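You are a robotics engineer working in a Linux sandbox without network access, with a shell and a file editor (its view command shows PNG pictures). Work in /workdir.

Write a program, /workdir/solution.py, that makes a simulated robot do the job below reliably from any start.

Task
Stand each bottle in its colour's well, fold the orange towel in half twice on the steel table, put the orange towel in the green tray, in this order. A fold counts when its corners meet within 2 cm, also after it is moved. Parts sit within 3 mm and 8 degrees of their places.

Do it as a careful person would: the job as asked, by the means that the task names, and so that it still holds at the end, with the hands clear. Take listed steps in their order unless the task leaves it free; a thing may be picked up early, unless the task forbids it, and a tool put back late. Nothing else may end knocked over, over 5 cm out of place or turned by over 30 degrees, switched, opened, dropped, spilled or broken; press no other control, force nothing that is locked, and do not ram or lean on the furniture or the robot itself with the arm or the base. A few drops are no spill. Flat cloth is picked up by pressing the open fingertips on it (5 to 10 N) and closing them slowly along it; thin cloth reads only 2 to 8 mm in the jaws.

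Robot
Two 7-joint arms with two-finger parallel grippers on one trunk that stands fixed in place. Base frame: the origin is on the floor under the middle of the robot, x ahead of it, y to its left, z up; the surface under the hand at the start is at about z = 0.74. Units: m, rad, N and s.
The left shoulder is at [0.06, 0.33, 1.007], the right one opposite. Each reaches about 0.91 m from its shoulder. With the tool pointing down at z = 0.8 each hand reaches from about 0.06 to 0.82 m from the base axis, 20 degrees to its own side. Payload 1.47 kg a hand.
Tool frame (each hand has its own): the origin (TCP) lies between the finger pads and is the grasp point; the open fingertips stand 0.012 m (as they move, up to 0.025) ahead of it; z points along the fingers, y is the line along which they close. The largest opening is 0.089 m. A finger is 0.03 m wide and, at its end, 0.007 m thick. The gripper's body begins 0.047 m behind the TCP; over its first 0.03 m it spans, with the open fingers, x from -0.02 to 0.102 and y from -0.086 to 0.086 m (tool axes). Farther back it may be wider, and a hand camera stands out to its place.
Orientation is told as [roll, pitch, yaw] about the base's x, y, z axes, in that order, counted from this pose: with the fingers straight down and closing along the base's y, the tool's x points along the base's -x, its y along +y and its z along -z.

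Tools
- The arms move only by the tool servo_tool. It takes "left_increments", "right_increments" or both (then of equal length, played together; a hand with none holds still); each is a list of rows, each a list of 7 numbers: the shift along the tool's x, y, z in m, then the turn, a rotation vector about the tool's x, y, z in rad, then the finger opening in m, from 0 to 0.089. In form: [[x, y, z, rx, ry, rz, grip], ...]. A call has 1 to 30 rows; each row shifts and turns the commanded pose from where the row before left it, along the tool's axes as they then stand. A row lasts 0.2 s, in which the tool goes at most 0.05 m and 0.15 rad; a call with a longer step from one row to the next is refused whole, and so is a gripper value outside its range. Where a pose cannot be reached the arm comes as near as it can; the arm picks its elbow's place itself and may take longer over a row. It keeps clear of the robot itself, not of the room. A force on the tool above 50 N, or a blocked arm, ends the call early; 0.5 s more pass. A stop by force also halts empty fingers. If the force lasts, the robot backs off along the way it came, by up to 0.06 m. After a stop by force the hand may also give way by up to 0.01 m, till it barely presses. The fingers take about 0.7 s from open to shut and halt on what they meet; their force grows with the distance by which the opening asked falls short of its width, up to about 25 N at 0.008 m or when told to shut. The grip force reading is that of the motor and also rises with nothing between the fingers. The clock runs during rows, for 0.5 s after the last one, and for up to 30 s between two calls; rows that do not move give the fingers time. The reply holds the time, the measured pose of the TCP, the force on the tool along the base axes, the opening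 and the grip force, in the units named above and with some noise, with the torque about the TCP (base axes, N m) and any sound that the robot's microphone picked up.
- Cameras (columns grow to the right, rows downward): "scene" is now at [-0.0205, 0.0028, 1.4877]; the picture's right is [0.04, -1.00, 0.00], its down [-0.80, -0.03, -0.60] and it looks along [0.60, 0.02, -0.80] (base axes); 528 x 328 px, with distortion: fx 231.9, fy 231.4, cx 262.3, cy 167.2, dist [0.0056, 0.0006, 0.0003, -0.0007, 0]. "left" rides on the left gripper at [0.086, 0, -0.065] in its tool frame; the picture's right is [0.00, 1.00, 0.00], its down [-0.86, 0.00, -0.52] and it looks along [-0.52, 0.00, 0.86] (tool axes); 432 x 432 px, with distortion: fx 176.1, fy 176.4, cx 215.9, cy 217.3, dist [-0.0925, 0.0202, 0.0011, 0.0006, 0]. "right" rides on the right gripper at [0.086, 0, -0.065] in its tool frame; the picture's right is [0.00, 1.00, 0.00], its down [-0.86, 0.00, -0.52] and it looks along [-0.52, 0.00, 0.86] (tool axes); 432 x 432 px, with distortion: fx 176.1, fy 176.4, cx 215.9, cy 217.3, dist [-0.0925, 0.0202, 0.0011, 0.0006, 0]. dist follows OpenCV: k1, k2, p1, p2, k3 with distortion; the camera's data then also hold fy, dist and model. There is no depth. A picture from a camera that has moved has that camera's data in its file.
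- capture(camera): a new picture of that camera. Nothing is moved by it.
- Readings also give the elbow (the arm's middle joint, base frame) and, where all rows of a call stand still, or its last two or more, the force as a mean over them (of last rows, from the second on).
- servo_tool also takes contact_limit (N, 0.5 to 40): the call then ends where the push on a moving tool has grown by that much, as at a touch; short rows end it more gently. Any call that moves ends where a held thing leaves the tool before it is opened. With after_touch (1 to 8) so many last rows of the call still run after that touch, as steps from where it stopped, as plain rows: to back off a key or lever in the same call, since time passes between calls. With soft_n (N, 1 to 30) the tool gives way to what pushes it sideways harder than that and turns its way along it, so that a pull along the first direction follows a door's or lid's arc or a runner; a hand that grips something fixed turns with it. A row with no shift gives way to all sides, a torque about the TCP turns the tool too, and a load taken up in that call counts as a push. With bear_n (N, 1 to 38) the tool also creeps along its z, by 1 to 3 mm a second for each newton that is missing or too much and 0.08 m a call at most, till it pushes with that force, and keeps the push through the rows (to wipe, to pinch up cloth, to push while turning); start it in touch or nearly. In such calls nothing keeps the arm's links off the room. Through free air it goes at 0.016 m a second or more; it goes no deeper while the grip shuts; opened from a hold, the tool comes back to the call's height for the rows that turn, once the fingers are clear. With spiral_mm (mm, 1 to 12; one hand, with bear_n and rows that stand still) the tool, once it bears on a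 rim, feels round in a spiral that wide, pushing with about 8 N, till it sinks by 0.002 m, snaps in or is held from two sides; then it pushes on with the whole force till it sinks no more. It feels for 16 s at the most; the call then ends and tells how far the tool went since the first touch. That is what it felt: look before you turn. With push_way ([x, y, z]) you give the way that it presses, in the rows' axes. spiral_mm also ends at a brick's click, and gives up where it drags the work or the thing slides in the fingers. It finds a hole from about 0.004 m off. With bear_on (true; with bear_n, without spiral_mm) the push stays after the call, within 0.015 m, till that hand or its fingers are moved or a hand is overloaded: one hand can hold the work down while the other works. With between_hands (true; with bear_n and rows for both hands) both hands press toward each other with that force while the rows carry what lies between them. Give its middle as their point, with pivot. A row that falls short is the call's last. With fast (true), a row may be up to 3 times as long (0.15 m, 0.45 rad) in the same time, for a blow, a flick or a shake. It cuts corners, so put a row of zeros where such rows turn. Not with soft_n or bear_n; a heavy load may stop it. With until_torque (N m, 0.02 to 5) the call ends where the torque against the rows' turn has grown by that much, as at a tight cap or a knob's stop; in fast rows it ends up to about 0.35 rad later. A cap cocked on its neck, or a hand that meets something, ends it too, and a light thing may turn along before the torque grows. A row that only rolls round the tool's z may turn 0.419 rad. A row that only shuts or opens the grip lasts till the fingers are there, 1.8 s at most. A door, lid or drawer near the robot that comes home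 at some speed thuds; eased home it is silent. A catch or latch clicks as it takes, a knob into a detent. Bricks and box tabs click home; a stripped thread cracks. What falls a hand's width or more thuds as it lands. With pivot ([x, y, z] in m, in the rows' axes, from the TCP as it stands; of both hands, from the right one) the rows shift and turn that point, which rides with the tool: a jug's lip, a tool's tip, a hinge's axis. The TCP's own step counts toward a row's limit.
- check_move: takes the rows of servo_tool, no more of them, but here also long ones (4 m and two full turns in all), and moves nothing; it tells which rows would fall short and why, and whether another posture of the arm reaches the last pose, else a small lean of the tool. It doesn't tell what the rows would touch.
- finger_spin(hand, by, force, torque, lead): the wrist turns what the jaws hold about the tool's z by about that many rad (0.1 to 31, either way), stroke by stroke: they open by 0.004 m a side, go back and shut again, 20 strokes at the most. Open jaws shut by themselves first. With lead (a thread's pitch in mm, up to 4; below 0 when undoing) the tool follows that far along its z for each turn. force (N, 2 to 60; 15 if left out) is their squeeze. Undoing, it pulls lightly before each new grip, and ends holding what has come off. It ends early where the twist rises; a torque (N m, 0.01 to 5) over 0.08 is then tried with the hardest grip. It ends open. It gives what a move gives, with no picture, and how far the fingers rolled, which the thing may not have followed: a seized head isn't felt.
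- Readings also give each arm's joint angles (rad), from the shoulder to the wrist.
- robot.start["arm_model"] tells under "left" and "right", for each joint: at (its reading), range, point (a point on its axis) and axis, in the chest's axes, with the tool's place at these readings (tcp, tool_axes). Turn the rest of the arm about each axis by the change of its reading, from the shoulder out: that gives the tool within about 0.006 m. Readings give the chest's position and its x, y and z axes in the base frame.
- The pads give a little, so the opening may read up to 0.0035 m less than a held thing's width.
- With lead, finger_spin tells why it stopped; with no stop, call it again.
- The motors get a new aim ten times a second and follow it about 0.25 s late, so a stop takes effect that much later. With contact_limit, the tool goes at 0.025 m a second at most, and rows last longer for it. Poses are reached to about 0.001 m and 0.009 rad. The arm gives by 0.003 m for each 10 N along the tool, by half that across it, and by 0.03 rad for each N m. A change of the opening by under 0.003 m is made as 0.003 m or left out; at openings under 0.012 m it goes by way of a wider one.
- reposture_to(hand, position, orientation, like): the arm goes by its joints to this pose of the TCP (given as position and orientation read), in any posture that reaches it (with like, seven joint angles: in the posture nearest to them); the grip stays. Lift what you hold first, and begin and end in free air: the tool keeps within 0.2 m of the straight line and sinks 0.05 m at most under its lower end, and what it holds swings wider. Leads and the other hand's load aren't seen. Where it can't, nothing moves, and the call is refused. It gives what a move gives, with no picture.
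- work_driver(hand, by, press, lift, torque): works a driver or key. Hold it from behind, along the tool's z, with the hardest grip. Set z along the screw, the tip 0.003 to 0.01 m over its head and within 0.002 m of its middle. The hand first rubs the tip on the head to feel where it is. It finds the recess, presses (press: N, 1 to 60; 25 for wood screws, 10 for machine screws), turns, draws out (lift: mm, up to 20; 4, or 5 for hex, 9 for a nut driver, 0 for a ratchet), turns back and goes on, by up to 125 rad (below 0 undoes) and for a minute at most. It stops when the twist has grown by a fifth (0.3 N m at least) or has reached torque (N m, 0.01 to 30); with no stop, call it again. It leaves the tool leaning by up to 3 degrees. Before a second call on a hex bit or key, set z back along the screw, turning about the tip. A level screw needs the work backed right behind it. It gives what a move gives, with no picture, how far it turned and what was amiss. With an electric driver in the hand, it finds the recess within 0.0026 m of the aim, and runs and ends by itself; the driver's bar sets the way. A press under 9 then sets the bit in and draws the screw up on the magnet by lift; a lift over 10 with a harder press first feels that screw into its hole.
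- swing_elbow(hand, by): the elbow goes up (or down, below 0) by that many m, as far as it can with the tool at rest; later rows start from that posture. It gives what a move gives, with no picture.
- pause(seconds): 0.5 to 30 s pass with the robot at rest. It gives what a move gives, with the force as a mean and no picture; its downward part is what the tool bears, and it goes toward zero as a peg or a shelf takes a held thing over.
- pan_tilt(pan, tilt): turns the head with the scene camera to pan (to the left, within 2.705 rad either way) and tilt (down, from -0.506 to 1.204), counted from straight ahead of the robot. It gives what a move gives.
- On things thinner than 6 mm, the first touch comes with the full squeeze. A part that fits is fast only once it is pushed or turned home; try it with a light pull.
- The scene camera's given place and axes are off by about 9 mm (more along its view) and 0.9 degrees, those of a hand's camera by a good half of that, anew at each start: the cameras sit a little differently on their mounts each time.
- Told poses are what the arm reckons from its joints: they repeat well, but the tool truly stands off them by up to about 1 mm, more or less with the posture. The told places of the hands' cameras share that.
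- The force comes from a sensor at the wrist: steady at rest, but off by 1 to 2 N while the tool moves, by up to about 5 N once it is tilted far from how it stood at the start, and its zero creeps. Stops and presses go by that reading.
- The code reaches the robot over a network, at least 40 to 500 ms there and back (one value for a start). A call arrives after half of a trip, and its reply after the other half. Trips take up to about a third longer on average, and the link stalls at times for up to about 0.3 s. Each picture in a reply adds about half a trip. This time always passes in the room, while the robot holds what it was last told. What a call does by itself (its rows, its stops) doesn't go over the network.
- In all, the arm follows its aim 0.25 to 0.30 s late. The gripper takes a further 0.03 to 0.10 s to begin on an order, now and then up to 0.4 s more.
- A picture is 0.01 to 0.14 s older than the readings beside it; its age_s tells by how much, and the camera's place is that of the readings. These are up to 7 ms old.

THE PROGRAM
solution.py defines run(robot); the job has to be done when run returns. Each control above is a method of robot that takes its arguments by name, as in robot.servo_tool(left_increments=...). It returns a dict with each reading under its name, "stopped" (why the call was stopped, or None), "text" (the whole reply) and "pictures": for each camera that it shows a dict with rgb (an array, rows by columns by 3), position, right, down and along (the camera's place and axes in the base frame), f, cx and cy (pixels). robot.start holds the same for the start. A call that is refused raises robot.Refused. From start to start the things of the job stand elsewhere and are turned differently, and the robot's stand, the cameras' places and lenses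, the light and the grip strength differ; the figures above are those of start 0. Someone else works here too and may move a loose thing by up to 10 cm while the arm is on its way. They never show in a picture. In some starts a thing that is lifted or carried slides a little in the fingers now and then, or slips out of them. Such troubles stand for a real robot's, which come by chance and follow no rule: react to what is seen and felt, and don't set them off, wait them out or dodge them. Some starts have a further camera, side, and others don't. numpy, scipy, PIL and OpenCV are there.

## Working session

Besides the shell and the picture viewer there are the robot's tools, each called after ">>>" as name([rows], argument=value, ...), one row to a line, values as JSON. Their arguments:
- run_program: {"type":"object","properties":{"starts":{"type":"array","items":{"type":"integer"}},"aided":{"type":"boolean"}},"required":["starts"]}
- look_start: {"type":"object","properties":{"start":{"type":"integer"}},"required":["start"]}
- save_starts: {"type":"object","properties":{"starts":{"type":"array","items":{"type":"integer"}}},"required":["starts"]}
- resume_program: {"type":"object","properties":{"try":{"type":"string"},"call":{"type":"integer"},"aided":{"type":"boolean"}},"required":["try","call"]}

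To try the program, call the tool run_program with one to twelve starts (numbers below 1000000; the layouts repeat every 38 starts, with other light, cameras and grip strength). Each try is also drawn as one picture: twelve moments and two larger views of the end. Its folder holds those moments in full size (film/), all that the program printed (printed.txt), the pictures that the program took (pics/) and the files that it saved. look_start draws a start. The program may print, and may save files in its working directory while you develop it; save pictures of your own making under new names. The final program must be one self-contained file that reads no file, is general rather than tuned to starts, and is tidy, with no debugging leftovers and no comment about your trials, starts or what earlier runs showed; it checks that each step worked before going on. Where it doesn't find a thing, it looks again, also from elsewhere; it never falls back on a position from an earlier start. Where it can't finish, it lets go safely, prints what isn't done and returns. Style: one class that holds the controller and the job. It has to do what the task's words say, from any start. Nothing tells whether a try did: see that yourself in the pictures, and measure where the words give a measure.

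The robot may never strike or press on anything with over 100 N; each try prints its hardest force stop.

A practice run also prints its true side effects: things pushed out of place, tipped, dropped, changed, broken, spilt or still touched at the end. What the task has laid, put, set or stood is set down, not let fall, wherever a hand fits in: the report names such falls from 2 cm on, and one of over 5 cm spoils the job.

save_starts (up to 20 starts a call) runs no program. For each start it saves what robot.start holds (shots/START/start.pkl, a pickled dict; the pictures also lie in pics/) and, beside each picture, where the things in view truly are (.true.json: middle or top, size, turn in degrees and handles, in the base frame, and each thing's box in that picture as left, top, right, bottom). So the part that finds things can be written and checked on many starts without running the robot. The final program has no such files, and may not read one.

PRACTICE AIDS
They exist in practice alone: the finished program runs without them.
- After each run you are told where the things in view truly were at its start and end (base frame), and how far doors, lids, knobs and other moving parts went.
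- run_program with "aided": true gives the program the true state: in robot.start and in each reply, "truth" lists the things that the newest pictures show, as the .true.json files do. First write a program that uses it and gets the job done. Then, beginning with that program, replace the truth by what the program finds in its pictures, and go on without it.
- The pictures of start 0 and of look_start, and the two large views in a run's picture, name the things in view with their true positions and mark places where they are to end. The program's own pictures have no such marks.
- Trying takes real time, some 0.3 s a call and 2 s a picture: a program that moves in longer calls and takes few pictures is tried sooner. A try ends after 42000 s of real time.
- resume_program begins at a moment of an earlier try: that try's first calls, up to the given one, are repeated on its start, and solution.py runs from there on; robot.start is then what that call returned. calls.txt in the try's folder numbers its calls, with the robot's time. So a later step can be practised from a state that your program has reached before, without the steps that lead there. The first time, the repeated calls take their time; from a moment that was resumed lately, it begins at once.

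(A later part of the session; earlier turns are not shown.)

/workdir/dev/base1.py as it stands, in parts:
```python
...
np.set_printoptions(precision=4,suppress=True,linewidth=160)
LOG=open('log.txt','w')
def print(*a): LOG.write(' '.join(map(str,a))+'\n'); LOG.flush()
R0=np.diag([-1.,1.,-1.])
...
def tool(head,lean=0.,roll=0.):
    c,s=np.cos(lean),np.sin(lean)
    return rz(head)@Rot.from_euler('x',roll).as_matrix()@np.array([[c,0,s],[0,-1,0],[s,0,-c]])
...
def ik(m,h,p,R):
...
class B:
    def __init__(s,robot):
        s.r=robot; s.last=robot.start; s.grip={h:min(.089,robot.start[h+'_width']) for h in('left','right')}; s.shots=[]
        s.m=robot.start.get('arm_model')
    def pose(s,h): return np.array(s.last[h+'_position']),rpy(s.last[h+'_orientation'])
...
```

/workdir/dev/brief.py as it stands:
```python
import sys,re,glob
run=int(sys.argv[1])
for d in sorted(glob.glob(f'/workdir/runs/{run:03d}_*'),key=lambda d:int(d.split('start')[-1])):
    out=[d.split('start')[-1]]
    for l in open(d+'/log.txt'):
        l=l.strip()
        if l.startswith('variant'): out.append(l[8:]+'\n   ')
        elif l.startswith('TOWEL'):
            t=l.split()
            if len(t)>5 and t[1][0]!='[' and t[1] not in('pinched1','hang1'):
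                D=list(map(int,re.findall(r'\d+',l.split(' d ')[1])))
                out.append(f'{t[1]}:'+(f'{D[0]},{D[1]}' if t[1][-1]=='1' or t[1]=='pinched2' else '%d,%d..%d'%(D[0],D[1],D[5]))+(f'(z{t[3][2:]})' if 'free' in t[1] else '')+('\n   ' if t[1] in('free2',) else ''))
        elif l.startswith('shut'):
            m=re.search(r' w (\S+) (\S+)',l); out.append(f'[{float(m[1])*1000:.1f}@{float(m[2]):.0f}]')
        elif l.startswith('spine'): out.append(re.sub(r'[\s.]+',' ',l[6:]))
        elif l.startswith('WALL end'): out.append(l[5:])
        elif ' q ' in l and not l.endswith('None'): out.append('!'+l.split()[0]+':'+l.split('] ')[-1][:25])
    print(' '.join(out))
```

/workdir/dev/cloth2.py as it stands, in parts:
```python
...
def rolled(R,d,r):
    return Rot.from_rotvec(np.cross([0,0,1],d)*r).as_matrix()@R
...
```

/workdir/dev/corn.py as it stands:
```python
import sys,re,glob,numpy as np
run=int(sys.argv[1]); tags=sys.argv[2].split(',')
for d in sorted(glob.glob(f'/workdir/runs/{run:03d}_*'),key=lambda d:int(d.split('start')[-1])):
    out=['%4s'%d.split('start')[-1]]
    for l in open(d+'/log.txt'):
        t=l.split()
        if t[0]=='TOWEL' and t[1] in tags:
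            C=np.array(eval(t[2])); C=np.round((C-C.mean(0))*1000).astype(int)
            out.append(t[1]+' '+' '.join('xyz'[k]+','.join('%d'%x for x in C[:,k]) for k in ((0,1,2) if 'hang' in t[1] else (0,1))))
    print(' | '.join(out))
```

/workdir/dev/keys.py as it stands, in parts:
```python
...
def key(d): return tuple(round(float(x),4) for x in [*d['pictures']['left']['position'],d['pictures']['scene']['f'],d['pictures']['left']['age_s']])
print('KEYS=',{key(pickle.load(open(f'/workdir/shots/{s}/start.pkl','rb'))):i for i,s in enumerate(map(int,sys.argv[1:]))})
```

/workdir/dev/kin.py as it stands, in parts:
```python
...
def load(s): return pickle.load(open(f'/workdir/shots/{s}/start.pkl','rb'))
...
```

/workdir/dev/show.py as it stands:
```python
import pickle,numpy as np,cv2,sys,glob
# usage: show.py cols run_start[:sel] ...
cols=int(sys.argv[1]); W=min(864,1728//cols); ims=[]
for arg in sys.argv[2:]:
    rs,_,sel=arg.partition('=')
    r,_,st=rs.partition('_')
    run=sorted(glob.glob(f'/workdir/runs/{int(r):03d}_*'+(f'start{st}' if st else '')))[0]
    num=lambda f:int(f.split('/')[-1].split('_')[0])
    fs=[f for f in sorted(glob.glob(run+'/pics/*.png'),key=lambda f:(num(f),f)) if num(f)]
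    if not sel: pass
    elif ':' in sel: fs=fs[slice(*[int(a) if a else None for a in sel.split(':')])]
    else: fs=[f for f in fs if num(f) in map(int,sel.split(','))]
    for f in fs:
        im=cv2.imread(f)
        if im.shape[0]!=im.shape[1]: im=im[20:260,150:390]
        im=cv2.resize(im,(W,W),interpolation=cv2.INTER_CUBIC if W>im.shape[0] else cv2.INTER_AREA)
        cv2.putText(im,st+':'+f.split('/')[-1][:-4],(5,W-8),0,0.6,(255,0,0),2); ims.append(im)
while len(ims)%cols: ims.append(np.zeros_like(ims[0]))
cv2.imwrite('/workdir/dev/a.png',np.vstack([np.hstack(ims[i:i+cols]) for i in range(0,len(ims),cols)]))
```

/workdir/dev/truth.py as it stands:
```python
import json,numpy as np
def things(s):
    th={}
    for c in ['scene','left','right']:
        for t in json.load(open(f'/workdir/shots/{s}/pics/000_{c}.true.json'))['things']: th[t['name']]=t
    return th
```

>>> run_program(starts=[37,75,113,151,189,227,265,303,341,379,417,455], aided=true)

```text
start 37: the program ran to its end; ended at 161 s after 65 calls; force stops 0; side effects: none; picture: runs/013_start37/film.png
truly, at the start (base frame, m): red care bottle middle [0.381, 0.258, 0.784], turned -137.0 degrees; yellow care bottle middle [0.709, 0.294, 0.779], turned 113.0 degrees; blue care bottle middle [0.362, 0.386, 0.774], turned -8.0 degrees; green care bottle middle [0.568, 0.355, 0.787], turned -85.0 degrees; white care bottle middle [0.505, 0.244, 0.777], turned -11.0 degrees; purple care bottle middle [0.431, 0.384, 0.782], turned -92.0 degrees; pink care bottle middle [0.626, 0.334, 0.772], turned -13.0 degrees; orange towel middle [0.505, -0.056, 0.741], its own corners [[0.354, -0.269, 0.741], [0.634, -0.275, 0.741], [0.649, 0.147, 0.741], [0.369, 0.154, 0.741]],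 100% lying open; steel table top [0.69, -0.05, 0.74], turned -90.0 degrees; tray top [0.587, -0.469, 0.744], turned -102.0 degrees; green tray middle [0.587, -0.469, 0.755], turned -102.0 degrees; leaflet middle [0.822, -0.056, 0.873], turned -90.0 degrees
truly, at the end (base frame, m): red care bottle middle [0.381, 0.258, 0.784], turned -137.0 degrees; yellow care bottle middle [0.709, 0.294, 0.779], turned 113.0 degrees; blue care bottle middle [0.362, 0.386, 0.774], turned -8.0 degrees; green care bottle middle [0.568, 0.355, 0.787], turned -85.0 degrees; white care bottle middle [0.505, 0.244, 0.777], turned -11.0 degrees; purple care bottle middle [0.431, 0.384, 0.782], turned -92.0 degrees; pink care bottle middle [0.626, 0.334, 0.772], turned -13.0 degrees; orange towel middle [0.608, -0.485, 0.749], its own corners [[0.514, -0.383, 0.746], [0.508, -0.394, 0.745], [0.556, -0.416, 0.749], [0.508, -0.433, 0.75]], 28% lying open; steel table top [0.69, -0.05, 0.74], turned -90.0 degrees; tray top [0.587, -0.469, 0.744], turned -102.0 degrees; green tray middle [0.587, -0.469, 0.755], turned -102.0 degrees

start 75: the program ran to its end; ended at 144 s after 65 calls; force stops 0; side effects: none; picture: runs/013_start75/film.png
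truly, at the start (base frame, m): red care bottle middle [0.381, 0.258, 0.784], turned -137.0 degrees; yellow care bottle middle [0.709, 0.294, 0.779], turned 113.0 degrees; blue care bottle middle [0.362, 0.386, 0.774], turned -8.0 degrees; green care bottle middle [0.568, 0.355, 0.787], turned -85.0 degrees; white care bottle middle [0.505, 0.244, 0.777], turned -11.0 degrees; purple care bottle middle [0.431, 0.384, 0.782], turned -92.0 degrees; pink care bottle middle [0.626, 0.334, 0.772], turned -13.0 degrees; orange towel middle [0.505, -0.056, 0.741], its own corners [[0.354, -0.269, 0.741], [0.634, -0.275, 0.741], [0.649, 0.147, 0.741], [0.369, 0.154, 0.741]], 100% lying open; steel table top [0.69, -0.05, 0.74], turned -90.0 degrees; tray top [0.587, -0.469, 0.744], turned -102.0 degrees
truly, at the end (base frame, m): red care bottle middle [0.381, 0.258, 0.784], turned -137.0 degrees; yellow care bottle middle [0.709, 0.294, 0.779], turned 113.0 degrees; blue care bottle middle [0.362, 0.386, 0.774], turned -8.0 degrees; green care bottle middle [0.568, 0.355, 0.787], turned -85.0 degrees; white care bottle middle [0.505, 0.244, 0.777], turned -11.0 degrees; purple care bottle middle [0.431, 0.384, 0.782], turned -92.0 degrees; pink care bottle middle [0.626, 0.334, 0.772], turned -13.0 degrees; orange towel middle [0.604, -0.48, 0.751], its own corners [[0.51, -0.4, 0.745], [0.511, -0.417, 0.745], [0.546, -0.369, 0.745], [0.51, -0.416, 0.748]], 29% lying open; steel table top [0.69, -0.05, 0.74], turned -90.0 degrees; tray top [0.587, -0.469, 0.744], turned -102.0 degrees; green tray middle [0.587, -0.469, 0.755], turned -102.0 degrees

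start 113: the program ran to its end; ended at 146 s after 65 calls; force stops 0; side effects: none; picture: runs/013_start113/film.png
truly, at the start (base frame, m): red care bottle middle [0.381, 0.258, 0.784], turned -137.0 degrees; yellow care bottle middle [0.709, 0.294, 0.779], turned 113.0 degrees; blue care bottle middle [0.362, 0.386, 0.774], turned -8.0 degrees; green care bottle middle [0.568, 0.355, 0.787], turned -85.0 degrees; white care bottle middle [0.505, 0.244, 0.777], turned -11.0 degrees; purple care bottle middle [0.431, 0.384, 0.782], turned -92.0 degrees; pink care bottle middle [0.626, 0.334, 0.772], turned -13.0 degrees; orange towel middle [0.505, -0.056, 0.741], its own corners [[0.354, -0.269, 0.741], [0.634, -0.275, 0.741], [0.649, 0.147, 0.741], [0.369, 0.154, 0.741]], 100% lying open; steel table top [0.69, -0.05, 0.74], turned -90.0 degrees; tray top [0.587, -0.469, 0.744], turned -102.0 degrees; leaflet middle [0.822, -0.056, 0.873], turned -90.0 degrees
truly, at the end (base frame, m): red care bottle middle [0.381, 0.258, 0.784], turned -137.0 degrees; yellow care bottle middle [0.709, 0.294, 0.779], turned 113.0 degrees; blue care bottle middle [0.362, 0.386, 0.774], turned -8.0 degrees; green care bottle middle [0.568, 0.355, 0.787], turned -85.0 degrees; white care bottle middle [0.505, 0.244, 0.777], turned -11.0 degrees; purple care bottle middle [0.431, 0.384, 0.782], turned -92.0 degrees; pink care bottle middle [0.626, 0.334, 0.772], turned -13.0 degrees; orange towel middle [0.567, -0.471, 0.753], its own corners [[0.391, -0.494, 0.759], [0.499, -0.385, 0.745], [0.571, -0.376, 0.745], [0.504, -0.345, 0.765]], 34% lying open; steel table top [0.69, -0.05, 0.74], turned -90.0 degrees; tray top [0.587, -0.469, 0.744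], turned -102.0 degrees; green tray middle [0.587, -0.469, 0.755], turned -102.0 degrees

start 151: the program ran to its end; ended at 134 s after 65 calls; force stops 0; side effects: none; picture: runs/013_start151/film.png
truly, at the start (base frame, m): red care bottle middle [0.381, 0.258, 0.784], turned -137.0 degrees; yellow care bottle middle [0.709, 0.294, 0.779], turned 113.0 degrees; blue care bottle middle [0.362, 0.386, 0.774], turned -8.0 degrees; green care bottle middle [0.568, 0.355, 0.787], turned -85.0 degrees; white care bottle middle [0.505, 0.244, 0.777], turned -11.0 degrees; purple care bottle middle [0.431, 0.384, 0.782], turned -92.0 degrees; pink care bottle middle [0.626, 0.334, 0.772], turned -13.0 degrees; orange towel middle [0.505, -0.056, 0.741], its own corners [[0.354, -0.269, 0.741], [0.634, -0.275, 0.741], [0.649, 0.147, 0.741], [0.369, 0.154, 0.741]], 100% lying open; steel table top [0.69, -0.05, 0.74], turned -90.0 degrees; tray top [0.587, -0.469, 0.744], turned -102.0 degrees; leaflet middle [0.822, -0.056, 0.873], turned -90.0 degrees
truly, at the end (base frame, m): red care bottle middle [0.381, 0.258, 0.784], turned -137.0 degrees; yellow care bottle middle [0.709, 0.294, 0.779], turned 113.0 degrees; blue care bottle middle [0.362, 0.386, 0.774], turned -8.0 degrees; green care bottle middle [0.568, 0.355, 0.787], turned -85.0 degrees; white care bottle middle [0.505, 0.244, 0.777], turned -11.0 degrees; purple care bottle middle [0.431, 0.384, 0.782], turned -92.0 degrees; pink care bottle middle [0.626, 0.334, 0.772], turned -13.0 degrees; orange towel middle [0.568, -0.495, 0.755], its own corners [[0.4, -0.504, 0.772], [0.498, -0.483, 0.745], [0.556, -0.391, 0.745], [0.449, -0.463, 0.764]], 35% lying open; steel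 table top [0.69, -0.05, 0.74], turned -90.0 degrees; tray top [0.587, -0.469, 0.744], turned -102.0 degrees; green tray middle [0.587, -0.469, 0.755], turned -102.0 degrees

start 189: the program ran to its end; ended at 136 s after 62 calls; force stops 0; side effects: none; picture: runs/013_start189/film.png
truly, at the start (base frame, m): red care bottle middle [0.381, 0.258, 0.784], turned -137.0 degrees; yellow care bottle middle [0.709, 0.294, 0.779], turned 113.0 degrees; blue care bottle middle [0.362, 0.386, 0.774], turned -8.0 degrees; green care bottle middle [0.568, 0.355, 0.787], turned -85.0 degrees; white care bottle middle [0.505, 0.244, 0.777], turned -11.0 degrees; purple care bottle middle [0.431, 0.384, 0.782], turned -92.0 degrees; pink care bottle middle [0.626, 0.334, 0.772], turned -13.0 degrees; orange towel middle [0.505, -0.056, 0.741], its own corners [[0.354, -0.269, 0.741], [0.634, -0.275, 0.741], [0.649, 0.147, 0.741], [0.369, 0.154, 0.741]], 100% lying open; steel table top [0.69, -0.05, 0.74], turned -90.0 degrees; tray top [0.587, -0.469, 0.744], turned -102.0 degrees
truly, at the end (base frame, m): red care bottle middle [0.381, 0.258, 0.784], turned -137.0 degrees; yellow care bottle middle [0.709, 0.294, 0.779], turned 113.0 degrees; blue care bottle middle [0.362, 0.386, 0.774], turned -8.0 degrees; green care bottle middle [0.568, 0.355, 0.787], turned -85.0 degrees; white care bottle middle [0.505, 0.244, 0.777], turned -11.0 degrees; purple care bottle middle [0.431, 0.384, 0.782], turned -92.0 degrees; pink care bottle middle [0.626, 0.334, 0.772], turned -13.0 degrees; orange towel middle [0.612, -0.476, 0.75], its own corners [[0.544, -0.354, 0.745], [0.457, -0.437, 0.745], [0.615, -0.371, 0.745], [0.551, -0.401, 0.747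]], 32% lying open; steel table top [0.69, -0.05, 0.74], turned -90.0 degrees; tray top [0.587, -0.469, 0.744], turned -102.0 degrees; green tray middle [0.587, -0.469, 0.755], turned -102.0 degrees

start 227: the program ran to its end; ended at 159 s after 65 calls; force stops 0; side effects: none; picture: runs/013_start227/film.png
truly, at the start (base frame, m): red care bottle middle [0.381, 0.258, 0.784], turned -137.0 degrees; yellow care bottle middle [0.709, 0.294, 0.779], turned 113.0 degrees; blue care bottle middle [0.362, 0.386, 0.774], turned -8.0 degrees; green care bottle middle [0.568, 0.355, 0.787], turned -85.0 degrees; white care bottle middle [0.505, 0.244, 0.777], turned -11.0 degrees; purple care bottle middle [0.431, 0.384, 0.782], turned -92.0 degrees; pink care bottle middle [0.626, 0.334, 0.772], turned -13.0 degrees; orange towel middle [0.505, -0.056, 0.741], its own corners [[0.354, -0.269, 0.741], [0.634, -0.275, 0.741], [0.649, 0.147, 0.741], [0.369, 0.154, 0.741]], 100% lying open; steel table top [0.69, -0.05, 0.74], turned -90.0 degrees; tray top [0.587, -0.469, 0.744], turned -102.0 degrees
truly, at the end (base frame, m): red care bottle middle [0.381, 0.258, 0.784], turned -137.0 degrees; yellow care bottle middle [0.709, 0.294, 0.779], turned 113.0 degrees; blue care bottle middle [0.362, 0.386, 0.774], turned -8.0 degrees; green care bottle middle [0.568, 0.355, 0.787], turned -85.0 degrees; white care bottle middle [0.505, 0.244, 0.777], turned -11.0 degrees; purple care bottle middle [0.431, 0.384, 0.782], turned -92.0 degrees; pink care bottle middle [0.626, 0.334, 0.772], turned -13.0 degrees; orange towel middle [0.627, -0.482, 0.75], its own corners [[0.528, -0.379, 0.745], [0.48, -0.432, 0.745], [0.625, -0.376, 0.745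], [0.559, -0.418, 0.748]], 33% lying open; steel table top [0.69, -0.05, 0.74], turned -90.0 degrees; tray top [0.587, -0.469, 0.744], turned -102.0 degrees; green tray middle [0.587, -0.469, 0.755], turned -102.0 degrees

start 265: the program ran to its end; ended at 133 s after 62 calls; force stops 0; side effects: none; picture: runs/013_start265/film.png
truly, at the start (base frame, m): red care bottle middle [0.381, 0.258, 0.784], turned -137.0 degrees; yellow care bottle middle [0.709, 0.294, 0.779], turned 113.0 degrees; blue care bottle middle [0.362, 0.386, 0.774], turned -8.0 degrees; green care bottle middle [0.568, 0.355, 0.787], turned -85.0 degrees; white care bottle middle [0.505, 0.244, 0.777], turned -11.0 degrees; purple care bottle middle [0.431, 0.384, 0.782], turned -92.0 degrees; pink care bottle middle [0.626, 0.334, 0.772], turned -13.0 degrees; orange towel middle [0.505, -0.056, 0.741], its own corners [[0.354, -0.269, 0.741], [0.634, -0.275, 0.741], [0.649, 0.147, 0.741], [0.369, 0.154, 0.741]], 100% lying open; steel table top [0.69, -0.05, 0.74], turned -90.0 degrees; tray top [0.587, -0.469, 0.744], turned -102.0 degrees; leaflet middle [0.822, -0.056, 0.873], turned -90.0 degrees
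truly, at the end (base frame, m): red care bottle middle [0.381, 0.258, 0.784], turned -137.0 degrees; yellow care bottle middle [0.709, 0.294, 0.779], turned 113.0 degrees; blue care bottle middle [0.362, 0.386, 0.774], turned -8.0 degrees; green care bottle middle [0.568, 0.355, 0.787], turned -85.0 degrees; white care bottle middle [0.505, 0.244, 0.777], turned -11.0 degrees; purple care bottle middle [0.431, 0.384, 0.782], turned -92.0 degrees; pink care bottle middle [0.626, 0.334, 0.772], turned -13.0 degrees; orange towel middle [0.607, -0.463, 0.748], its own corners [[0.527, -0.366, 0.747], [0.531, -0.368, 0.745], [0.541, -0.361, 0.747], [0.525, -0.388, 0.748]], 28% lying open; steel table top [0.69, -0.05, 0.74], turned -90.0 degrees; tray top [0.587, -0.469, 0.744], turned -102.0 degrees; green tray middle [0.587, -0.469, 0.755], turned -102.0 degrees

start 303: the program ran to its end; ended at 148 s after 62 calls; force stops 0; side effects: none; picture: runs/013_start303/film.png
truly, at the start (base frame, m): red care bottle middle [0.381, 0.258, 0.784], turned -137.0 degrees; yellow care bottle middle [0.709, 0.294, 0.779], turned 113.0 degrees; blue care bottle middle [0.362, 0.386, 0.774], turned -8.0 degrees; green care bottle middle [0.568, 0.355, 0.787], turned -85.0 degrees; white care bottle middle [0.505, 0.244, 0.777], turned -11.0 degrees; purple care bottle middle [0.431, 0.384, 0.782], turned -92.0 degrees; pink care bottle middle [0.626, 0.334, 0.772], turned -13.0 degrees; orange towel middle [0.505, -0.056, 0.741], its own corners [[0.354, -0.269, 0.741], [0.634, -0.275, 0.741], [0.649, 0.147, 0.741], [0.369, 0.154, 0.741]], 100% lying open; steel table top [0.69, -0.05, 0.74], turned -90.0 degrees; tray top [0.587, -0.469, 0.744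], turned -102.0 degrees; leaflet middle [0.822, -0.056, 0.873], turned -90.0 degrees
truly, at the end (base frame, m): red care bottle middle [0.381, 0.258, 0.784], turned -137.0 degrees; yellow care bottle middle [0.709, 0.294, 0.779], turned 113.0 degrees; blue care bottle middle [0.362, 0.386, 0.774], turned -8.0 degrees; green care bottle middle [0.568, 0.355, 0.787], turned -85.0 degrees; white care bottle middle [0.505, 0.244, 0.777], turned -11.0 degrees; purple care bottle middle [0.431, 0.384, 0.782], turned -92.0 degrees; pink care bottle middle [0.626, 0.334, 0.772], turned -13.0 degrees; orange towel middle [0.561, -0.479, 0.753], its own corners [[0.444, -0.39, 0.795], [0.505, -0.406, 0.747], [0.553, -0.386, 0.771], [0.405, -0.515, 0.776]], 40% lying open; steel table top [0.69, -0.05, 0.74], turned -90.0 degrees; tray top [0.587, -0.469, 0.744], turned -102.0 degrees; green tray middle [0.587, -0.469, 0.755], turned -102.0 degrees

start 341: the program ran to its end; ended at 139 s after 62 calls; force stops 0; side effects: none; picture: runs/013_start341/film.png
truly, at the start (base frame, m): red care bottle middle [0.381, 0.258, 0.784], turned -137.0 degrees; yellow care bottle middle [0.709, 0.294, 0.779], turned 113.0 degrees; blue care bottle middle [0.362, 0.386, 0.774], turned -8.0 degrees; green care bottle middle [0.568, 0.355, 0.787], turned -85.0 degrees; white care bottle middle [0.505, 0.244, 0.777], turned -11.0 degrees; purple care bottle middle [0.431, 0.384, 0.782], turned -92.0 degrees; pink care bottle middle [0.626, 0.334, 0.772], turned -13.0 degrees; orange towel middle [0.505, -0.056, 0.741], its own corners [[0.354, -0.269, 0.741], [0.634, -0.275, 0.741], [0.649, 0.147, 0.741], [0.369, 0.154, 0.741]], 100% lying open;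 steel table top [0.69, -0.05, 0.74], turned -90.0 degrees; tray top [0.587, -0.469, 0.744], turned -102.0 degrees
truly, at the end (base frame, m): red care bottle middle [0.381, 0.258, 0.784], turned -137.0 degrees; yellow care bottle middle [0.709, 0.294, 0.779], turned 113.0 degrees; blue care bottle middle [0.362, 0.386, 0.774], turned -8.0 degrees; green care bottle middle [0.568, 0.355, 0.787], turned -85.0 degrees; white care bottle middle [0.505, 0.244, 0.777], turned -11.0 degrees; purple care bottle middle [0.431, 0.384, 0.782], turned -92.0 degrees; pink care bottle middle [0.626, 0.334, 0.772], turned -13.0 degrees; orange towel middle [0.613, -0.471, 0.749], its own corners [[0.512, -0.39, 0.747], [0.514, -0.393, 0.745], [0.544, -0.38, 0.749], [0.546, -0.385, 0.748]], 28% lying open; steel table top [0.69, -0.05, 0.74], turned -90.0 degrees; tray top [0.587, -0.469, 0.744], turned -102.0 degrees; green tray middle [0.587, -0.469, 0.755], turned -102.0 degrees

start 379: the program ran to its end; ended at 152 s after 65 calls; force stops 0; side effects: none; picture: runs/013_start379/film.png
truly, at the start (base frame, m): red care bottle middle [0.381, 0.258, 0.784], turned -137.0 degrees; yellow care bottle middle [0.709, 0.294, 0.779], turned 113.0 degrees; blue care bottle middle [0.362, 0.386, 0.774], turned -8.0 degrees; green care bottle middle [0.568, 0.355, 0.787], turned -85.0 degrees; white care bottle middle [0.505, 0.244, 0.777], turned -11.0 degrees; purple care bottle middle [0.431, 0.384, 0.782], turned -92.0 degrees; pink care bottle middle [0.626, 0.334, 0.772], turned -13.0 degrees; orange towel middle [0.505, -0.056, 0.741], its own corners [[0.354, -0.269, 0.741], [0.634, -0.275, 0.741], [0.649, 0.147, 0.741], [0.369, 0.154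, 0.741]], 100% lying open; steel table top [0.69, -0.05, 0.74], turned -90.0 degrees; tray top [0.587, -0.469, 0.744], turned -102.0 degrees; green tray middle [0.587, -0.469, 0.755], turned -102.0 degrees
truly, at the end (base frame, m): red care bottle middle [0.381, 0.258, 0.784], turned -137.0 degrees; yellow care bottle middle [0.709, 0.294, 0.779], turned 113.0 degrees; blue care bottle middle [0.362, 0.386, 0.774], turned -8.0 degrees; green care bottle middle [0.568, 0.355, 0.787], turned -85.0 degrees; white care bottle middle [0.505, 0.244, 0.777], turned -11.0 degrees; purple care bottle middle [0.431, 0.384, 0.782], turned -92.0 degrees; pink care bottle middle [0.626, 0.334, 0.772], turned -13.0 degrees; orange towel middle [0.592, -0.469, 0.749], its own corners [[0.495, -0.379, 0.747], [0.495, -0.384, 0.745], [0.591, -0.361, 0.777], [0.49, -0.415, 0.749]], 34% lying open; steel table top [0.69, -0.05, 0.74], turned -90.0 degrees; tray top [0.587, -0.469, 0.744], turned -102.0 degrees; green tray middle [0.587, -0.469, 0.755], turned -102.0 degrees

start 417: the program ran to its end; ended at 175 s after 69 calls; force stops 0; side effects: none; picture: runs/013_start417/film.png
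truly, at the start (base frame, m): red care bottle middle [0.381, 0.258, 0.784], turned -137.0 degrees; yellow care bottle middle [0.709, 0.294, 0.779], turned 113.0 degrees; blue care bottle middle [0.362, 0.386, 0.774], turned -8.0 degrees; green care bottle middle [0.568, 0.355, 0.787], turned -85.0 degrees; white care bottle middle [0.505, 0.244, 0.777], turned -11.0 degrees; purple care bottle middle [0.431, 0.384, 0.782], turned -92.0 degrees; pink care bottle middle [0.626, 0.334, 0.772], turned -13.0 degrees; orange towel middle [0.505, -0.056, 0.741], its own corners [[0.354, -0.269, 0.741], [0.634, -0.275, 0.741], [0.649, 0.147, 0.741], [0.369, 0.154, 0.741]], 100% lying open; steel table top [0.69, -0.05, 0.74], turned -90.0 degrees; tray top [0.587, -0.469, 0.744], turned -102.0 degrees
truly, at the end (base frame, m): red care bottle middle [0.381, 0.258, 0.784], turned -137.0 degrees; yellow care bottle middle [0.709, 0.294, 0.779], turned 113.0 degrees; blue care bottle middle [0.362, 0.386, 0.774], turned -8.0 degrees; green care bottle middle [0.568, 0.355, 0.787], turned -85.0 degrees; white care bottle middle [0.505, 0.244, 0.777], turned -11.0 degrees; purple care bottle middle [0.431, 0.384, 0.782], turned -92.0 degrees; pink care bottle middle [0.626, 0.334, 0.772], turned -13.0 degrees; orange towel middle [0.616, -0.476, 0.75], its own corners [[0.54, -0.369, 0.745], [0.477, -0.425, 0.745], [0.606, -0.365, 0.757], [0.552, -0.398, 0.747]], 33% lying open; steel table top [0.69, -0.05, 0.74], turned -90.0 degrees; tray top [0.587, -0.469, 0.744], turned -102.0 degrees; green tray middle [0.587, -0.469, 0.755], turned -102.0 degrees

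start 455: the program ran to its end; ended at 152 s after 66 calls; force stops 0; side effects: none; picture: runs/013_start455/film.png
truly, at the start (base frame, m): red care bottle middle [0.381, 0.258, 0.784], turned -137.0 degrees; yellow care bottle middle [0.709, 0.294, 0.779], turned 113.0 degrees; blue care bottle middle [0.362, 0.386, 0.774], turned -8.0 degrees; green care bottle middle [0.568, 0.355, 0.787], turned -85.0 degrees; white care bottle middle [0.505, 0.244, 0.777], turned -11.0 degrees; purple care bottle middle [0.431, 0.384, 0.782], turned -92.0 degrees; pink care bottle middle [0.626, 0.334, 0.772], turned -13.0 degrees; orange towel middle [0.505, -0.056, 0.741], its own corners [[0.354, -0.268, 0.741], [0.634, -0.274, 0.741], [0.649, 0.148, 0.741], [0.369, 0.154, 0.741]], 100% lying open; steel table top [0.69, -0.05, 0.74], turned -90.0 degrees; tray top [0.587, -0.469, 0.744], turned -102.0 degrees; leaflet middle [0.822, -0.056, 0.873], turned -90.0 degrees
truly, at the end (base frame, m): red care bottle middle [0.381, 0.258, 0.784], turned -137.0 degrees; yellow care bottle middle [0.709, 0.294, 0.779], turned 113.0 degrees; blue care bottle middle [0.362, 0.386, 0.774], turned -8.0 degrees; green care bottle middle [0.568, 0.355, 0.787], turned -85.0 degrees; white care bottle middle [0.505, 0.244, 0.777], turned -11.0 degrees; purple care bottle middle [0.431, 0.384, 0.782], turned -92.0 degrees; pink care bottle middle [0.626, 0.334, 0.772], turned -13.0 degrees; orange towel middle [0.563, -0.481, 0.753], its own corners [[0.404, -0.491, 0.77], [0.523, -0.415, 0.745], [0.512, -0.41, 0.745], [0.462, -0.41, 0.777]], 33% lying open; steel table top [0.69, -0.05, 0.74], turned -90.0 degrees; tray top [0.587, -0.469, 0.744], turned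 -102.0 degrees; green tray middle [0.587, -0.469, 0.755], turned -102.0 degrees
```

```bash
cd /workdir; python3 dev/brief.py 13; python3 dev/corn.py 13 free2,free4,free5,free3
```

```text
37 0 0.045 5 0.036 0 0 0.048
    [3.2@2] [3.2@4] free1:5,8(z758) [6.0@11] pinched2:5,8 hang2:9,14..31 free2:5,9..18(z777)
    [ 16 -60 77 ] [3.2@28] hang4:26,28..42 free4:8,23..40(z772) [ 16 -75 68 ] [4.0@5] hang5:12,35..50 free5:10,33..47(z777) [ 27 -71 69 ] [6.8@10] hang3:42,43..67 free3:13,39..53(z776) end 1823
75 1 0.035 5 0.026 0 0 0.078
    [2.7@7] [2.7@5] free1:6,9(z758) [6.3@22] pinched2:5,9 hang2:13,18..29 free2:9,15..26(z78)
    [ 41 -74 66 ] [7.1@9] hang4:15,18..32 free4:6,7..23(z77) [ 15 -80 66 ] [8.0@22] hang5:16,31..58 free5:12,13..43(z774) [ 38 -76 71 ] [4.4@5] hang3:19,30..77 free3:3,16..59(z784) end 1720
113 2 0.045 5 0.016 0 0 0.048
    [2.9@8] [2.9@6] free1:6,8(z758) [5.1@26] pinched2:5,8 hang2:5,14..31 free2:5,9..22(z773)
    [ 12 -64 84 ] [8.0@12] hang4:15,22..45 free4:9,13..39(z774) [ 26 -81 71 ] [8.0@26] hang5:20,21..66 free5:17,18..72(z778) [ 26 -76 76 ] [10.9@23] hang3:49,82..213 free3:45,73..216(z783) end 1604
151 3 0.035 5 0.011 0 0 0.078
    [3.3@3] [3.3@4] free1:5,9(z758) [11.6@23] pinched2:6,9 hang2:52,75..202 free2:13,100..206(z775)
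    [ 16 -45 84 ] [9.6@22] hang4:21,146..255 free4:5,135..266(z771) [ 23 -39 75 ] [5.3@2] hang5:100,110..248 free5:70,80..173(z786) [ 13 -60 55 ] [2.6@5] hang3:95,102..175 free3:56,64..195(z789) end 1338
189 4 0.045 0 0.036 0 0 0.048
    [3.2@4] [2.8@7] free1:6,9(z758) [4.3@28] pinched2:6,9 hang2:7,15..36 free2:5,9..21(z77)
    [ 9 -67 73 ] [6.4@9] hang4:23,37..72 free4:35,35..59(z776) [ 8 -81 66 ] [10.4@28] hang5:27,35..116 free5:28,44..98(z773) [ 15 -63 73 ] [9.2@28] hang3:54,75..166 free3:48,71..171(z777) end 1548
227 5 0.055 5 0.046 0 0 0.078
    [3.3@3] [2.3@27] free1:5,9(z759) [8.3@17] pinched2:6,12 hang2:8,12..38 free2:6,12..23(z77)
    [ 25 -72 73 ] [4.3@28] hang4:8,26..63 free4:6,34..65(z764) [ 19 -77 64 ] [7.9@8] hang5:53,55..129 free5:50,54..130(z771) [ 16 -79 77 ] [7.9@13] hang3:56,74..163 free3:50,72..155(z778) end 1901
265 6 0.045 1 0.025 0.5 0 0.048
    [2.8@10] [2.8@7] free1:6,9(z758) [5.3@28] pinched2:6,9 hang2:9,18..34 free2:4,8..19(z768)
    [ 16 -78 64 ] [4.7@28] hang4:14,15..36 free4:4,5..20(z765) [ 15 -75 71 ] [6.5@9] hang5:12,19..35 free5:5,6..24(z76) [ 15 -72 72 ] [6.8@24] hang3:13,26..36 free3:5,12..31(z763) end 1422
303 7 0.055 1 0.035 0.5 0 0.078
    [2.5@28] [2.5@28] free1:5,8(z758) [6.7@12] pinched2:5,9 hang2:12,17..41 free2:4,11..20(z778)
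    [ 27 -72 61 ] [4.8@28] hang4:12,15..53 free4:8,11..26(z776) [ 23 -72 62 ] [9.5@27] hang5:55,105..170 free5:31,55..92(z768) [ 11 -61 65 ] [7.6@21] hang3:87,89..169 free3:57,79..196(z795) end 1555
341 8 0.04 1 0.028 0.3 0 0.048
    [3.3@4] [2.9@10] free1:5,9(z759) [5.3@26] pinched2:6,9 hang2:6,12..24 free2:7,9..22(z777)
    [ 16 -72 56 ] [7.3@23] hang4:20,20..38 free4:5,9..26(z778) [ 27 -69 59 ] [7.3@23] hang5:13,21..47 free5:7,13..24(z776) [ 25 -69 62 ] [13.2@26] hang3:9,14..45 free3:4,5..34(z78) end 1447
379 9 0.045 5 -0.004 0 0 0.078
    [2.8@10] [2.8@5] free1:6,9(z758) [4.3@7] pinched2:5,9 hang2:8,13..34 free2:3,7..38(z769)
    [ 35 -83 76 ] [4.8@6] hang4:23,26..48 free4:10,12..46(z765) [ 32 -77 84 ] [4.8@6] hang5:18,20..70 free5:13,25..76(z773) [ 33 -86 80 ] [2.8@3] hang3:12,32..117 free3:5,32..118(z777) end 1777
417 10 0.04 5 0.031 0 1 0.048
    [3.2@4] [2.9@5] free1:5,9(z758) [6.4@8] pinched2:5,9 hang2:7,18..32 free2:8,12..24(z772)
    [ 9 -70 61 ] [6.1@6] hang4:45,47..104 free4:31,37..80(z77) [ 14 -76 53 ] [6.1@19] hang5:42,54..148 free5:37,47..123(z767) [ 19 -69 71 ] [8.0@26] hang3:37,55..128 free3:31,64..143(z775) end 2044
455 11 0.05 1 0.03 0.65 1 0.078
    [3.2@2] [3.6@2] free1:6,10(z758) [11.6@22] pinched2:6,10 hang2:37,57..132 free2:16,94..201(z78)
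    [ 15 -60 74 ] [2.0@22] hang4:63,81..140 free4:44,65..120(z771) [ 3 -41 64 ] [2.0@22] hang5:34,81..138 free5:5,93..164(z771) [ 11 -57 44 ] [2.4@22] hang3:12,72..121 free3:12,59..143(z782) end 1490
  37 | free2 x-2,6,-3,1 y9,6,-8,-9 | free4 x-5,-3,14,-5 y19,11,-8,-21 | free5 x-8,-7,24,-8 y22,12,-13,-22 | free3 x-8,-14,34,-14 y24,13,-9,-26
  75 | free2 x-10,6,0,3 y-3,-12,13,4 | free4 x-2,2,-2,2 y5,-12,11,-6 | free5 x-6,-2,7,2 y2,-19,23,-8 | free3 x-9,-8,27,-9 y0,-17,31,-16
 113 | free2 x-2,6,-4,1 y12,9,-10,-10 | free4 x-12,-11,22,1 y2,-7,14,-10 | free5 x-13,-14,34,-7 y6,-11,32,-27 | free3 x-100,8,80,13 y-94,15,24,55
 151 | free2 x-35,33,27,-26 y-120,65,76,-20 | free4 x-55,51,48,-42 y-156,83,88,-15 | free5 x-50,18,54,-23 y-74,-18,54,37 | free3 x-76,22,80,-27 y-44,-23,69,-3
 189 | free2 x-3,6,-5,1 y10,8,-9,-10 | free4 x9,-33,26,-1 y30,-6,-1,-23 | free5 x3,-53,35,16 y38,-34,8,-13 | free3 x2,-85,73,9 y37,-46,20,-10
 227 | free2 x-8,5,-2,5 y-10,-8,10,9 | free4 x-28,-25,35,17 y0,-5,17,-11 | free5 x-20,-58,64,15 y17,-22,24,-19 | free3 x-20,-68,77,11 y22,-31,25,-17
 265 | free2 x-1,2,-2,1 y7,5,-1,-12 | free4 x-2,1,-1,1 y7,3,2,-13 | free5 x-2,2,-1,1 y8,5,2,-16 | free3 x-4,0,10,-6 y5,3,10,-17
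 303 | free2 x-5,8,-2,-2 y4,6,3,-11 | free4 x1,5,-4,-3 y11,5,-2,-14 | free5 x-43,24,44,-25 y1,-31,20,10 | free3 x-33,28,76,-72 y34,18,38,-91
 341 | free2 x-1,5,-3,1 y10,7,-4,-12 | free4 x-3,1,1,2 y12,8,-5,-14 | free5 x-10,-7,8,7 y-1,-7,11,-2 | free3 x-17,-15,15,17 y-3,-6,7,2
 379 | free2 x3,6,3,-11 y9,3,12,-24 | free4 x-8,-7,17,-2 y2,-8,23,-19 | free5 x-11,-14,34,-10 y6,-7,31,-31 | free3 x-23,-23,73,-28 y6,1,24,-30
 417 | free2 x-3,4,-1,0 y10,8,-3,-14 | free4 x5,-22,16,1 y38,9,-38,-11 | free5 x-2,-50,43,7 y23,-45,35,-13 | free3 x-4,-67,62,8 y20,-36,24,-9
 455 | free2 x-34,31,27,-26 y-117,59,74,-16 | free4 x-30,17,25,-13 y-22,-46,-3,70 | free5 x-43,29,27,-13 y-72,-6,-2,81 | free3 x-71,48,37,-13 y-60,16,21,21
```

```bash
cd /workdir/dev; cat > t1.py <<'E'
import pickle,numpy as np
from truth import things
exec(open('base1.py').read().replace("LOG=open('log.txt','w')","").replace("def print(*a)","def xprint(*a)"))
exec(open('cloth2.py').read())
for s in range(38):
    th=things(s); d=pickle.load(open(f'/workdir/shots/{s}/start.pkl','rb')); m=d['arm_model']['right']
    tb=th.get('steel table'); tr=th.get('tray') or th.get('green tray'); tw=th.get('orange towel')
    if not tb or not tr: print(s,list(th)); continue
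    c=np.array(tr.get('top',tr.get('middle')))[:2]; a=np.radians(tr['yaw']+90); u=np.array([np.cos(a),np.sin(a)]); v=np.array([-u[1],u[0]])
    K=np.array([c+i*u*.14+j*v*.11 for i in(-1,1) for j in(-1,1)])
    tx,ty=tb['top'][:2]; edge=tx-.39; y=K[:,1].max()+.085
    out=[]
    for r in (.3,.4,.5,.6):
        q,e=ik(m,'right',np.array([edge+.225,y,.774]),rolled(tool(np.pi/2),np.array([1.,0,0]),r)); out.append('%d(%.1f)'%(e*1000,q[3]))
    print(s,'table',tx,ty,'tray',c,'%.0f'%np.degrees(a),'ymax %.2f xmin %.2f'%(K[:,1].max(),K[:,0].min()),'towel',np.array(tw['middle'][:2]) if tw else None,*out)
E
python3 t1.py
```

```text
Traceback (most recent call last):
  File "/workdir/dev/t1.py", line 15, in <module>
    print(s,'table',tx,ty,'tray',c,'%.0f'%np.degrees(a),'ymax %.2f xmin %.2f'%(K[:,1].max(),K[:,0].min()),'towel',np.array(tw['middle'][:2]) if tw else None,*out)
                                                                                                                           ~~^^^^^^^^^^
KeyError: 'middle'
```

```bash
cd /workdir; python3 dev/show.py 4 13_265=0:8 13_341=0:4; grep -n "shut\|above" runs/013_start265/log.txt | cut -c1-200
```

```text
7:above      12.7 left [0.5102, 0.1298, 0.7668] F [0.0, 0.0, 0.1] M [0.01, 0.01, 0.01] w 0.0468 0.0 q [0.307, 0.403, 0.113, 2.154, -0.094, 0.588, -1.105] None
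8:above      12.7 right [0.4933, -0.2516, 0.7674] F [0.0, 0.0, 0.2] M [0.0, -0.01, 0.01] w 0.0471 0.1 q [0.202, 0.272, -0.023, 2.36, 0.005, 0.51, -1.37] None
11:shut       26.4 left [0.5122, 0.128, 0.7662] F [0.0, -0.1, 6.3] M [0.06, -0.02, 0.01] w 0.0028 9.9 q [0.3, 0.41, 0.119, 2.147, -0.093, 0.585, -1.112] None
12:shut       26.4 right [0.4946, -0.2516, 0.7665] F [-0.5, 0.8, 6.2] M [-0.01, 0.03, 0.0] w 0.0028 7.2 q [0.199, 0.279, -0.019, 2.353, 0.007, 0.51, -1.374] None
29:above      44.2 right [0.4939, -0.066, 0.767] F [-0.2, 0.2, 0.2] M [-0.03, -0.03, 0.0] w 0.048 0.0 q [0.365, 0.447, 0.185, 2.089, -0.141, 0.618, 0.688] None
31:shut       49.1 right [0.4963, -0.0643, 0.7671] F [0.0, -0.4, 10.6] M [-0.03, 0.07, 0.0] w 0.0053 28.0 q [0.361, 0.452, 0.187, 2.084, -0.138, 0.611, 0.682] None
41:above      67.9 right [0.5413, -0.1742, 0.7742] F [0.1, 0.2, 0.9] M [-0.02, -0.04, 0.02] w 0.045 0.1 q [0.276, 0.759, -0.024, 1.499, 0.14, 1.377, -1.377] None
42:shut       70.9 right [0.5332, -0.1739, 0.769] F [0.2, 0.2, 0.5] M [-0.03, 0.01, 0.01] w 0.0047 28.1 q [0.279, 0.742, -0.023, 1.546, 0.14, 1.346, -1.375] None
51:above      87.6 right [0.5398, -0.1693, 0.774] F [0.4, 0.2, 2.3] M [-0.01, -0.03, 0.03] w 0.0443 0.1 q [0.211, 0.761, 0.073, 1.497, 0.077, 1.374, -1.326] None
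52:shut       95.4 right [0.5311, -0.1694, 0.7678] F [0.4, 0.1, 0.2] M [-0.01, 0.01, 0.01] w 0.0065 9.3 q [0.211, 0.744, 0.077, 1.55, 0.08, 1.339, -1.326] None
61:above      112.1 right [0.54, -0.1665, 0.7742] F [0.1, 0.1, 0.8] M [-0.02, 0.01, 0.02] w 0.0453 0.0 q [0.155, 0.759, 0.154, 1.508, 0.028, 1.358, -1.288] None
62:shut       115.2 right [0.5313, -0.167, 0.7687] F [0.4, 0.2, 0.2] M [-0.01, 0.02, 0.03] w 0.0068 23.9 q [0.154, 0.745, 0.157, 1.553, 0.03, 1.33, -1.29] None
```

```bash
cd /workdir/dev; sed -i "s/np.array(tw\['middle'\]\[:2\]) if tw/np.round(np.mean(tw['own_corners'],0)[:2],2) if tw/" t1.py; python3 t1.py
```

```text
0 table 0.69 0.05 tray [ 0.585 -0.375] 6 ymax -0.25 xmin 0.43 towel [0.46 0.05] 0(1.8) 0(1.7) 0(1.6) 0(1.4)
1 table 0.69 -0.05 tray [ 0.636 -0.463] 16 ymax -0.32 xmin 0.47 towel [ 0.52 -0.06] 0(1.9) 0(1.8) 0(1.7) 0(1.5)
2 table 0.69 0.0 tray [ 0.576 -0.376] 22 ymax -0.22 xmin 0.40 towel [0.51 0.01] 0(1.8) 0(1.7) 0(1.5) 0(1.4)
3 table 0.69 -0.05 tray [ 0.596 -0.48 ] -21 ymax -0.33 xmin 0.43 towel [ 0.51 -0.06] 0(1.9) 0(1.8) 0(1.7) 0(1.5)
4 table 0.74 0.0 tray [ 0.613 -0.395] -4 ymax -0.28 xmin 0.47 towel [0.55 0.01] 0(1.6) 0(1.5) 0(1.3) 0(1.1)
5 table 0.69 -0.15 tray [ 0.52  -0.542] 20 ymax -0.39 xmin 0.35 towel [ 0.5  -0.16] 0(1.9) 0(1.8) 0(1.7) 0(1.6)
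6 table 0.79 -0.05 tray [ 0.715 -0.421] -2 ymax -0.31 xmin 0.57 towel [ 0.57 -0.04] 0(1.4) 0(1.2) 0(0.9) 0(0.4)
7 table 0.69 -0.05 tray [ 0.544 -0.404] -7 ymax -0.28 xmin 0.39 towel [ 0.5  -0.03] 0(1.9) 0(1.7) 0(1.6) 0(1.5)
8 table 0.69 -0.05 tray [ 0.511 -0.453] 4 ymax -0.33 xmin 0.36 towel [ 0.54 -0.04] 0(1.9) 0(1.8) 0(1.7) 0(1.5)
9 table 0.74 -0.05 tray [ 0.645 -0.456] -4 ymax -0.34 xmin 0.50 towel [ 0.53 -0.05] 0(1.7) 0(1.5) 0(1.4) 0(1.2)
10 table 0.69 0.05 tray [ 0.63  -0.347] -25 ymax -0.19 xmin 0.46 towel [0.47 0.04] 0(1.7) 0(1.6) 0(1.5) 0(1.3)
11 table 0.69 0.0 tray [ 0.577 -0.389] -21 ymax -0.24 xmin 0.41 towel [ 0.5 -0. ] 0(1.8) 0(1.7) 0(1.6) 0(1.4)
12 table 0.79 -0.1 tray [ 0.701 -0.515] -15 ymax -0.37 xmin 0.54 towel [ 0.6  -0.09] 0(1.4) 0(1.2) 0(1.0) 0(0.7)
13 table 0.69 -0.1 tray [ 0.585 -0.433] 1 ymax -0.32 xmin 0.44 towel [ 0.48 -0.11] 0(1.9) 0(1.8) 0(1.7) 0(1.5)
14 table 0.69 -0.05 tray [ 0.606 -0.445] -24 ymax -0.29 xmin 0.43 towel [ 0.54 -0.04] 0(1.9) 0(1.8) 0(1.6) 0(1.5)
15 table 0.69 -0.05 tray [ 0.608 -0.463] 14 ymax -0.32 xmin 0.45 towel [ 0.51 -0.06] 0(1.9) 0(1.8) 0(1.7) 0(1.5)
16 table 0.79 -0.05 tray [ 0.62  -0.439] 3 ymax -0.32 xmin 0.47 towel [ 0.59 -0.06] 0(1.4) 0(1.2) 0(1.0) 0(0.5)
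17 table 0.74 -0.05 tray [ 0.574 -0.448] -19 ymax -0.30 xmin 0.41 towel [ 0.55 -0.05] 0(1.6) 0(1.5) 0(1.4) 0(1.2)
18 table 0.69 -0.05 tray [ 0.553 -0.396] -4 ymax -0.28 xmin 0.41 towel [ 0.52 -0.07] 0(1.9) 0(1.7) 0(1.6) 0(1.5)
19 table 0.69 -0.1 tray [ 0.563 -0.478] 12 ymax -0.34 xmin 0.40 towel [ 0.47 -0.11] 0(1.9) 0(1.8) 0(1.7) 0(1.5)
20 table 0.69 -0.05 tray [ 0.608 -0.432] 23 ymax -0.28 xmin 0.44 towel [ 0.48 -0.04] 0(1.9) 0(1.7) 0(1.6) 0(1.5)
21 table 0.69 0.05 tray [ 0.497 -0.309] -13 ymax -0.17 xmin 0.34 towel [0.46 0.06] 0(1.7) 0(1.6) 0(1.4) 0(1.3)
22 table 0.69 -0.05 tray [ 0.55  -0.466] 16 ymax -0.32 xmin 0.39 towel [ 0.47 -0.04] 0(1.9) 0(1.8) 0(1.7) 0(1.5)
23 table 0.69 -0.1 tray [ 0.551 -0.477] -21 ymax -0.32 xmin 0.38 towel [ 0.5  -0.09] 0(1.9) 0(1.8) 0(1.7) 0(1.5)
24 table 0.74 0.0 tray [ 0.612 -0.422] 0 ymax -0.31 xmin 0.47 towel [0.55 0.01] 0(1.7) 0(1.5) 0(1.4) 0(1.2)
25 table 0.69 0.0 tray [ 0.517 -0.367] -11 ymax -0.23 xmin 0.36 towel [ 0.55 -0.01] 0(1.8) 0(1.7) 0(1.6) 0(1.4)
26 table 0.74 0.05 tray [ 0.582 -0.292] -4 ymax -0.17 xmin 0.43 towel [0.53 0.06] 0(1.4) 0(1.3) 0(1.1) 0(0.8)
27 table 0.74 -0.05 tray [ 0.629 -0.445] -23 ymax -0.29 xmin 0.46 towel [ 0.55 -0.06] 0(1.6) 0(1.5) 0(1.3) 0(1.2)
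28 table 0.74 -0.05 tray [ 0.661 -0.437] -6 ymax -0.31 xmin 0.51 towel [ 0.55 -0.03] 0(1.7) 0(1.5) 0(1.4) 0(1.2)
29 table 0.79 0.05 tray [ 0.718 -0.352] 16 ymax -0.21 xmin 0.55 towel [0.61 0.04] 0(1.2) 0(1.0) 0(0.6) 26(0.3)
30 table 0.74 0.05 tray [ 0.625 -0.352] 22 ymax -0.20 xmin 0.45 towel [0.56 0.05] 0(1.5) 0(1.3) 0(1.2) 0(0.9)
31 table 0.79 -0.05 tray [ 0.615 -0.442] -11 ymax -0.31 xmin 0.46 towel [ 0.6  -0.04] 0(1.4) 0(1.2) 0(0.9) 0(0.4)
32 table 0.79 -0.1 tray [ 0.602 -0.476] -15 ymax -0.33 xmin 0.44 towel [ 0.61 -0.11] 0(1.4) 0(1.2) 0(1.0) 0(0.6)
33 table 0.74 -0.1 tray [ 0.676 -0.49 ] -15 ymax -0.35 xmin 0.51 towel [ 0.52 -0.08] 0(1.7) 0(1.5) 0(1.4) 0(1.2)
34 table 0.74 -0.05 tray [ 0.62  -0.465] 1 ymax -0.35 xmin 0.48 towel [ 0.53 -0.05] 0(1.7) 0(1.6) 0(1.4) 0(1.2)
35 table 0.69 0.0 tray [ 0.499 -0.384] 17 ymax -0.24 xmin 0.33 towel [0.52 0.  ] 0(1.8) 0(1.7) 0(1.6) 0(1.4)
36 table 0.74 -0.05 tray [ 0.562 -0.415] 8 ymax -0.29 xmin 0.41 towel [ 0.52 -0.06] 0(1.6) 0(1.5) 0(1.3) 0(1.2)
37 table 0.69 -0.05 tray [ 0.587 -0.469] -12 ymax -0.33 xmin 0.43 towel [ 0.5  -0.06] 0(1.9) 0(1.8) 0(1.7) 0(1.5)
```

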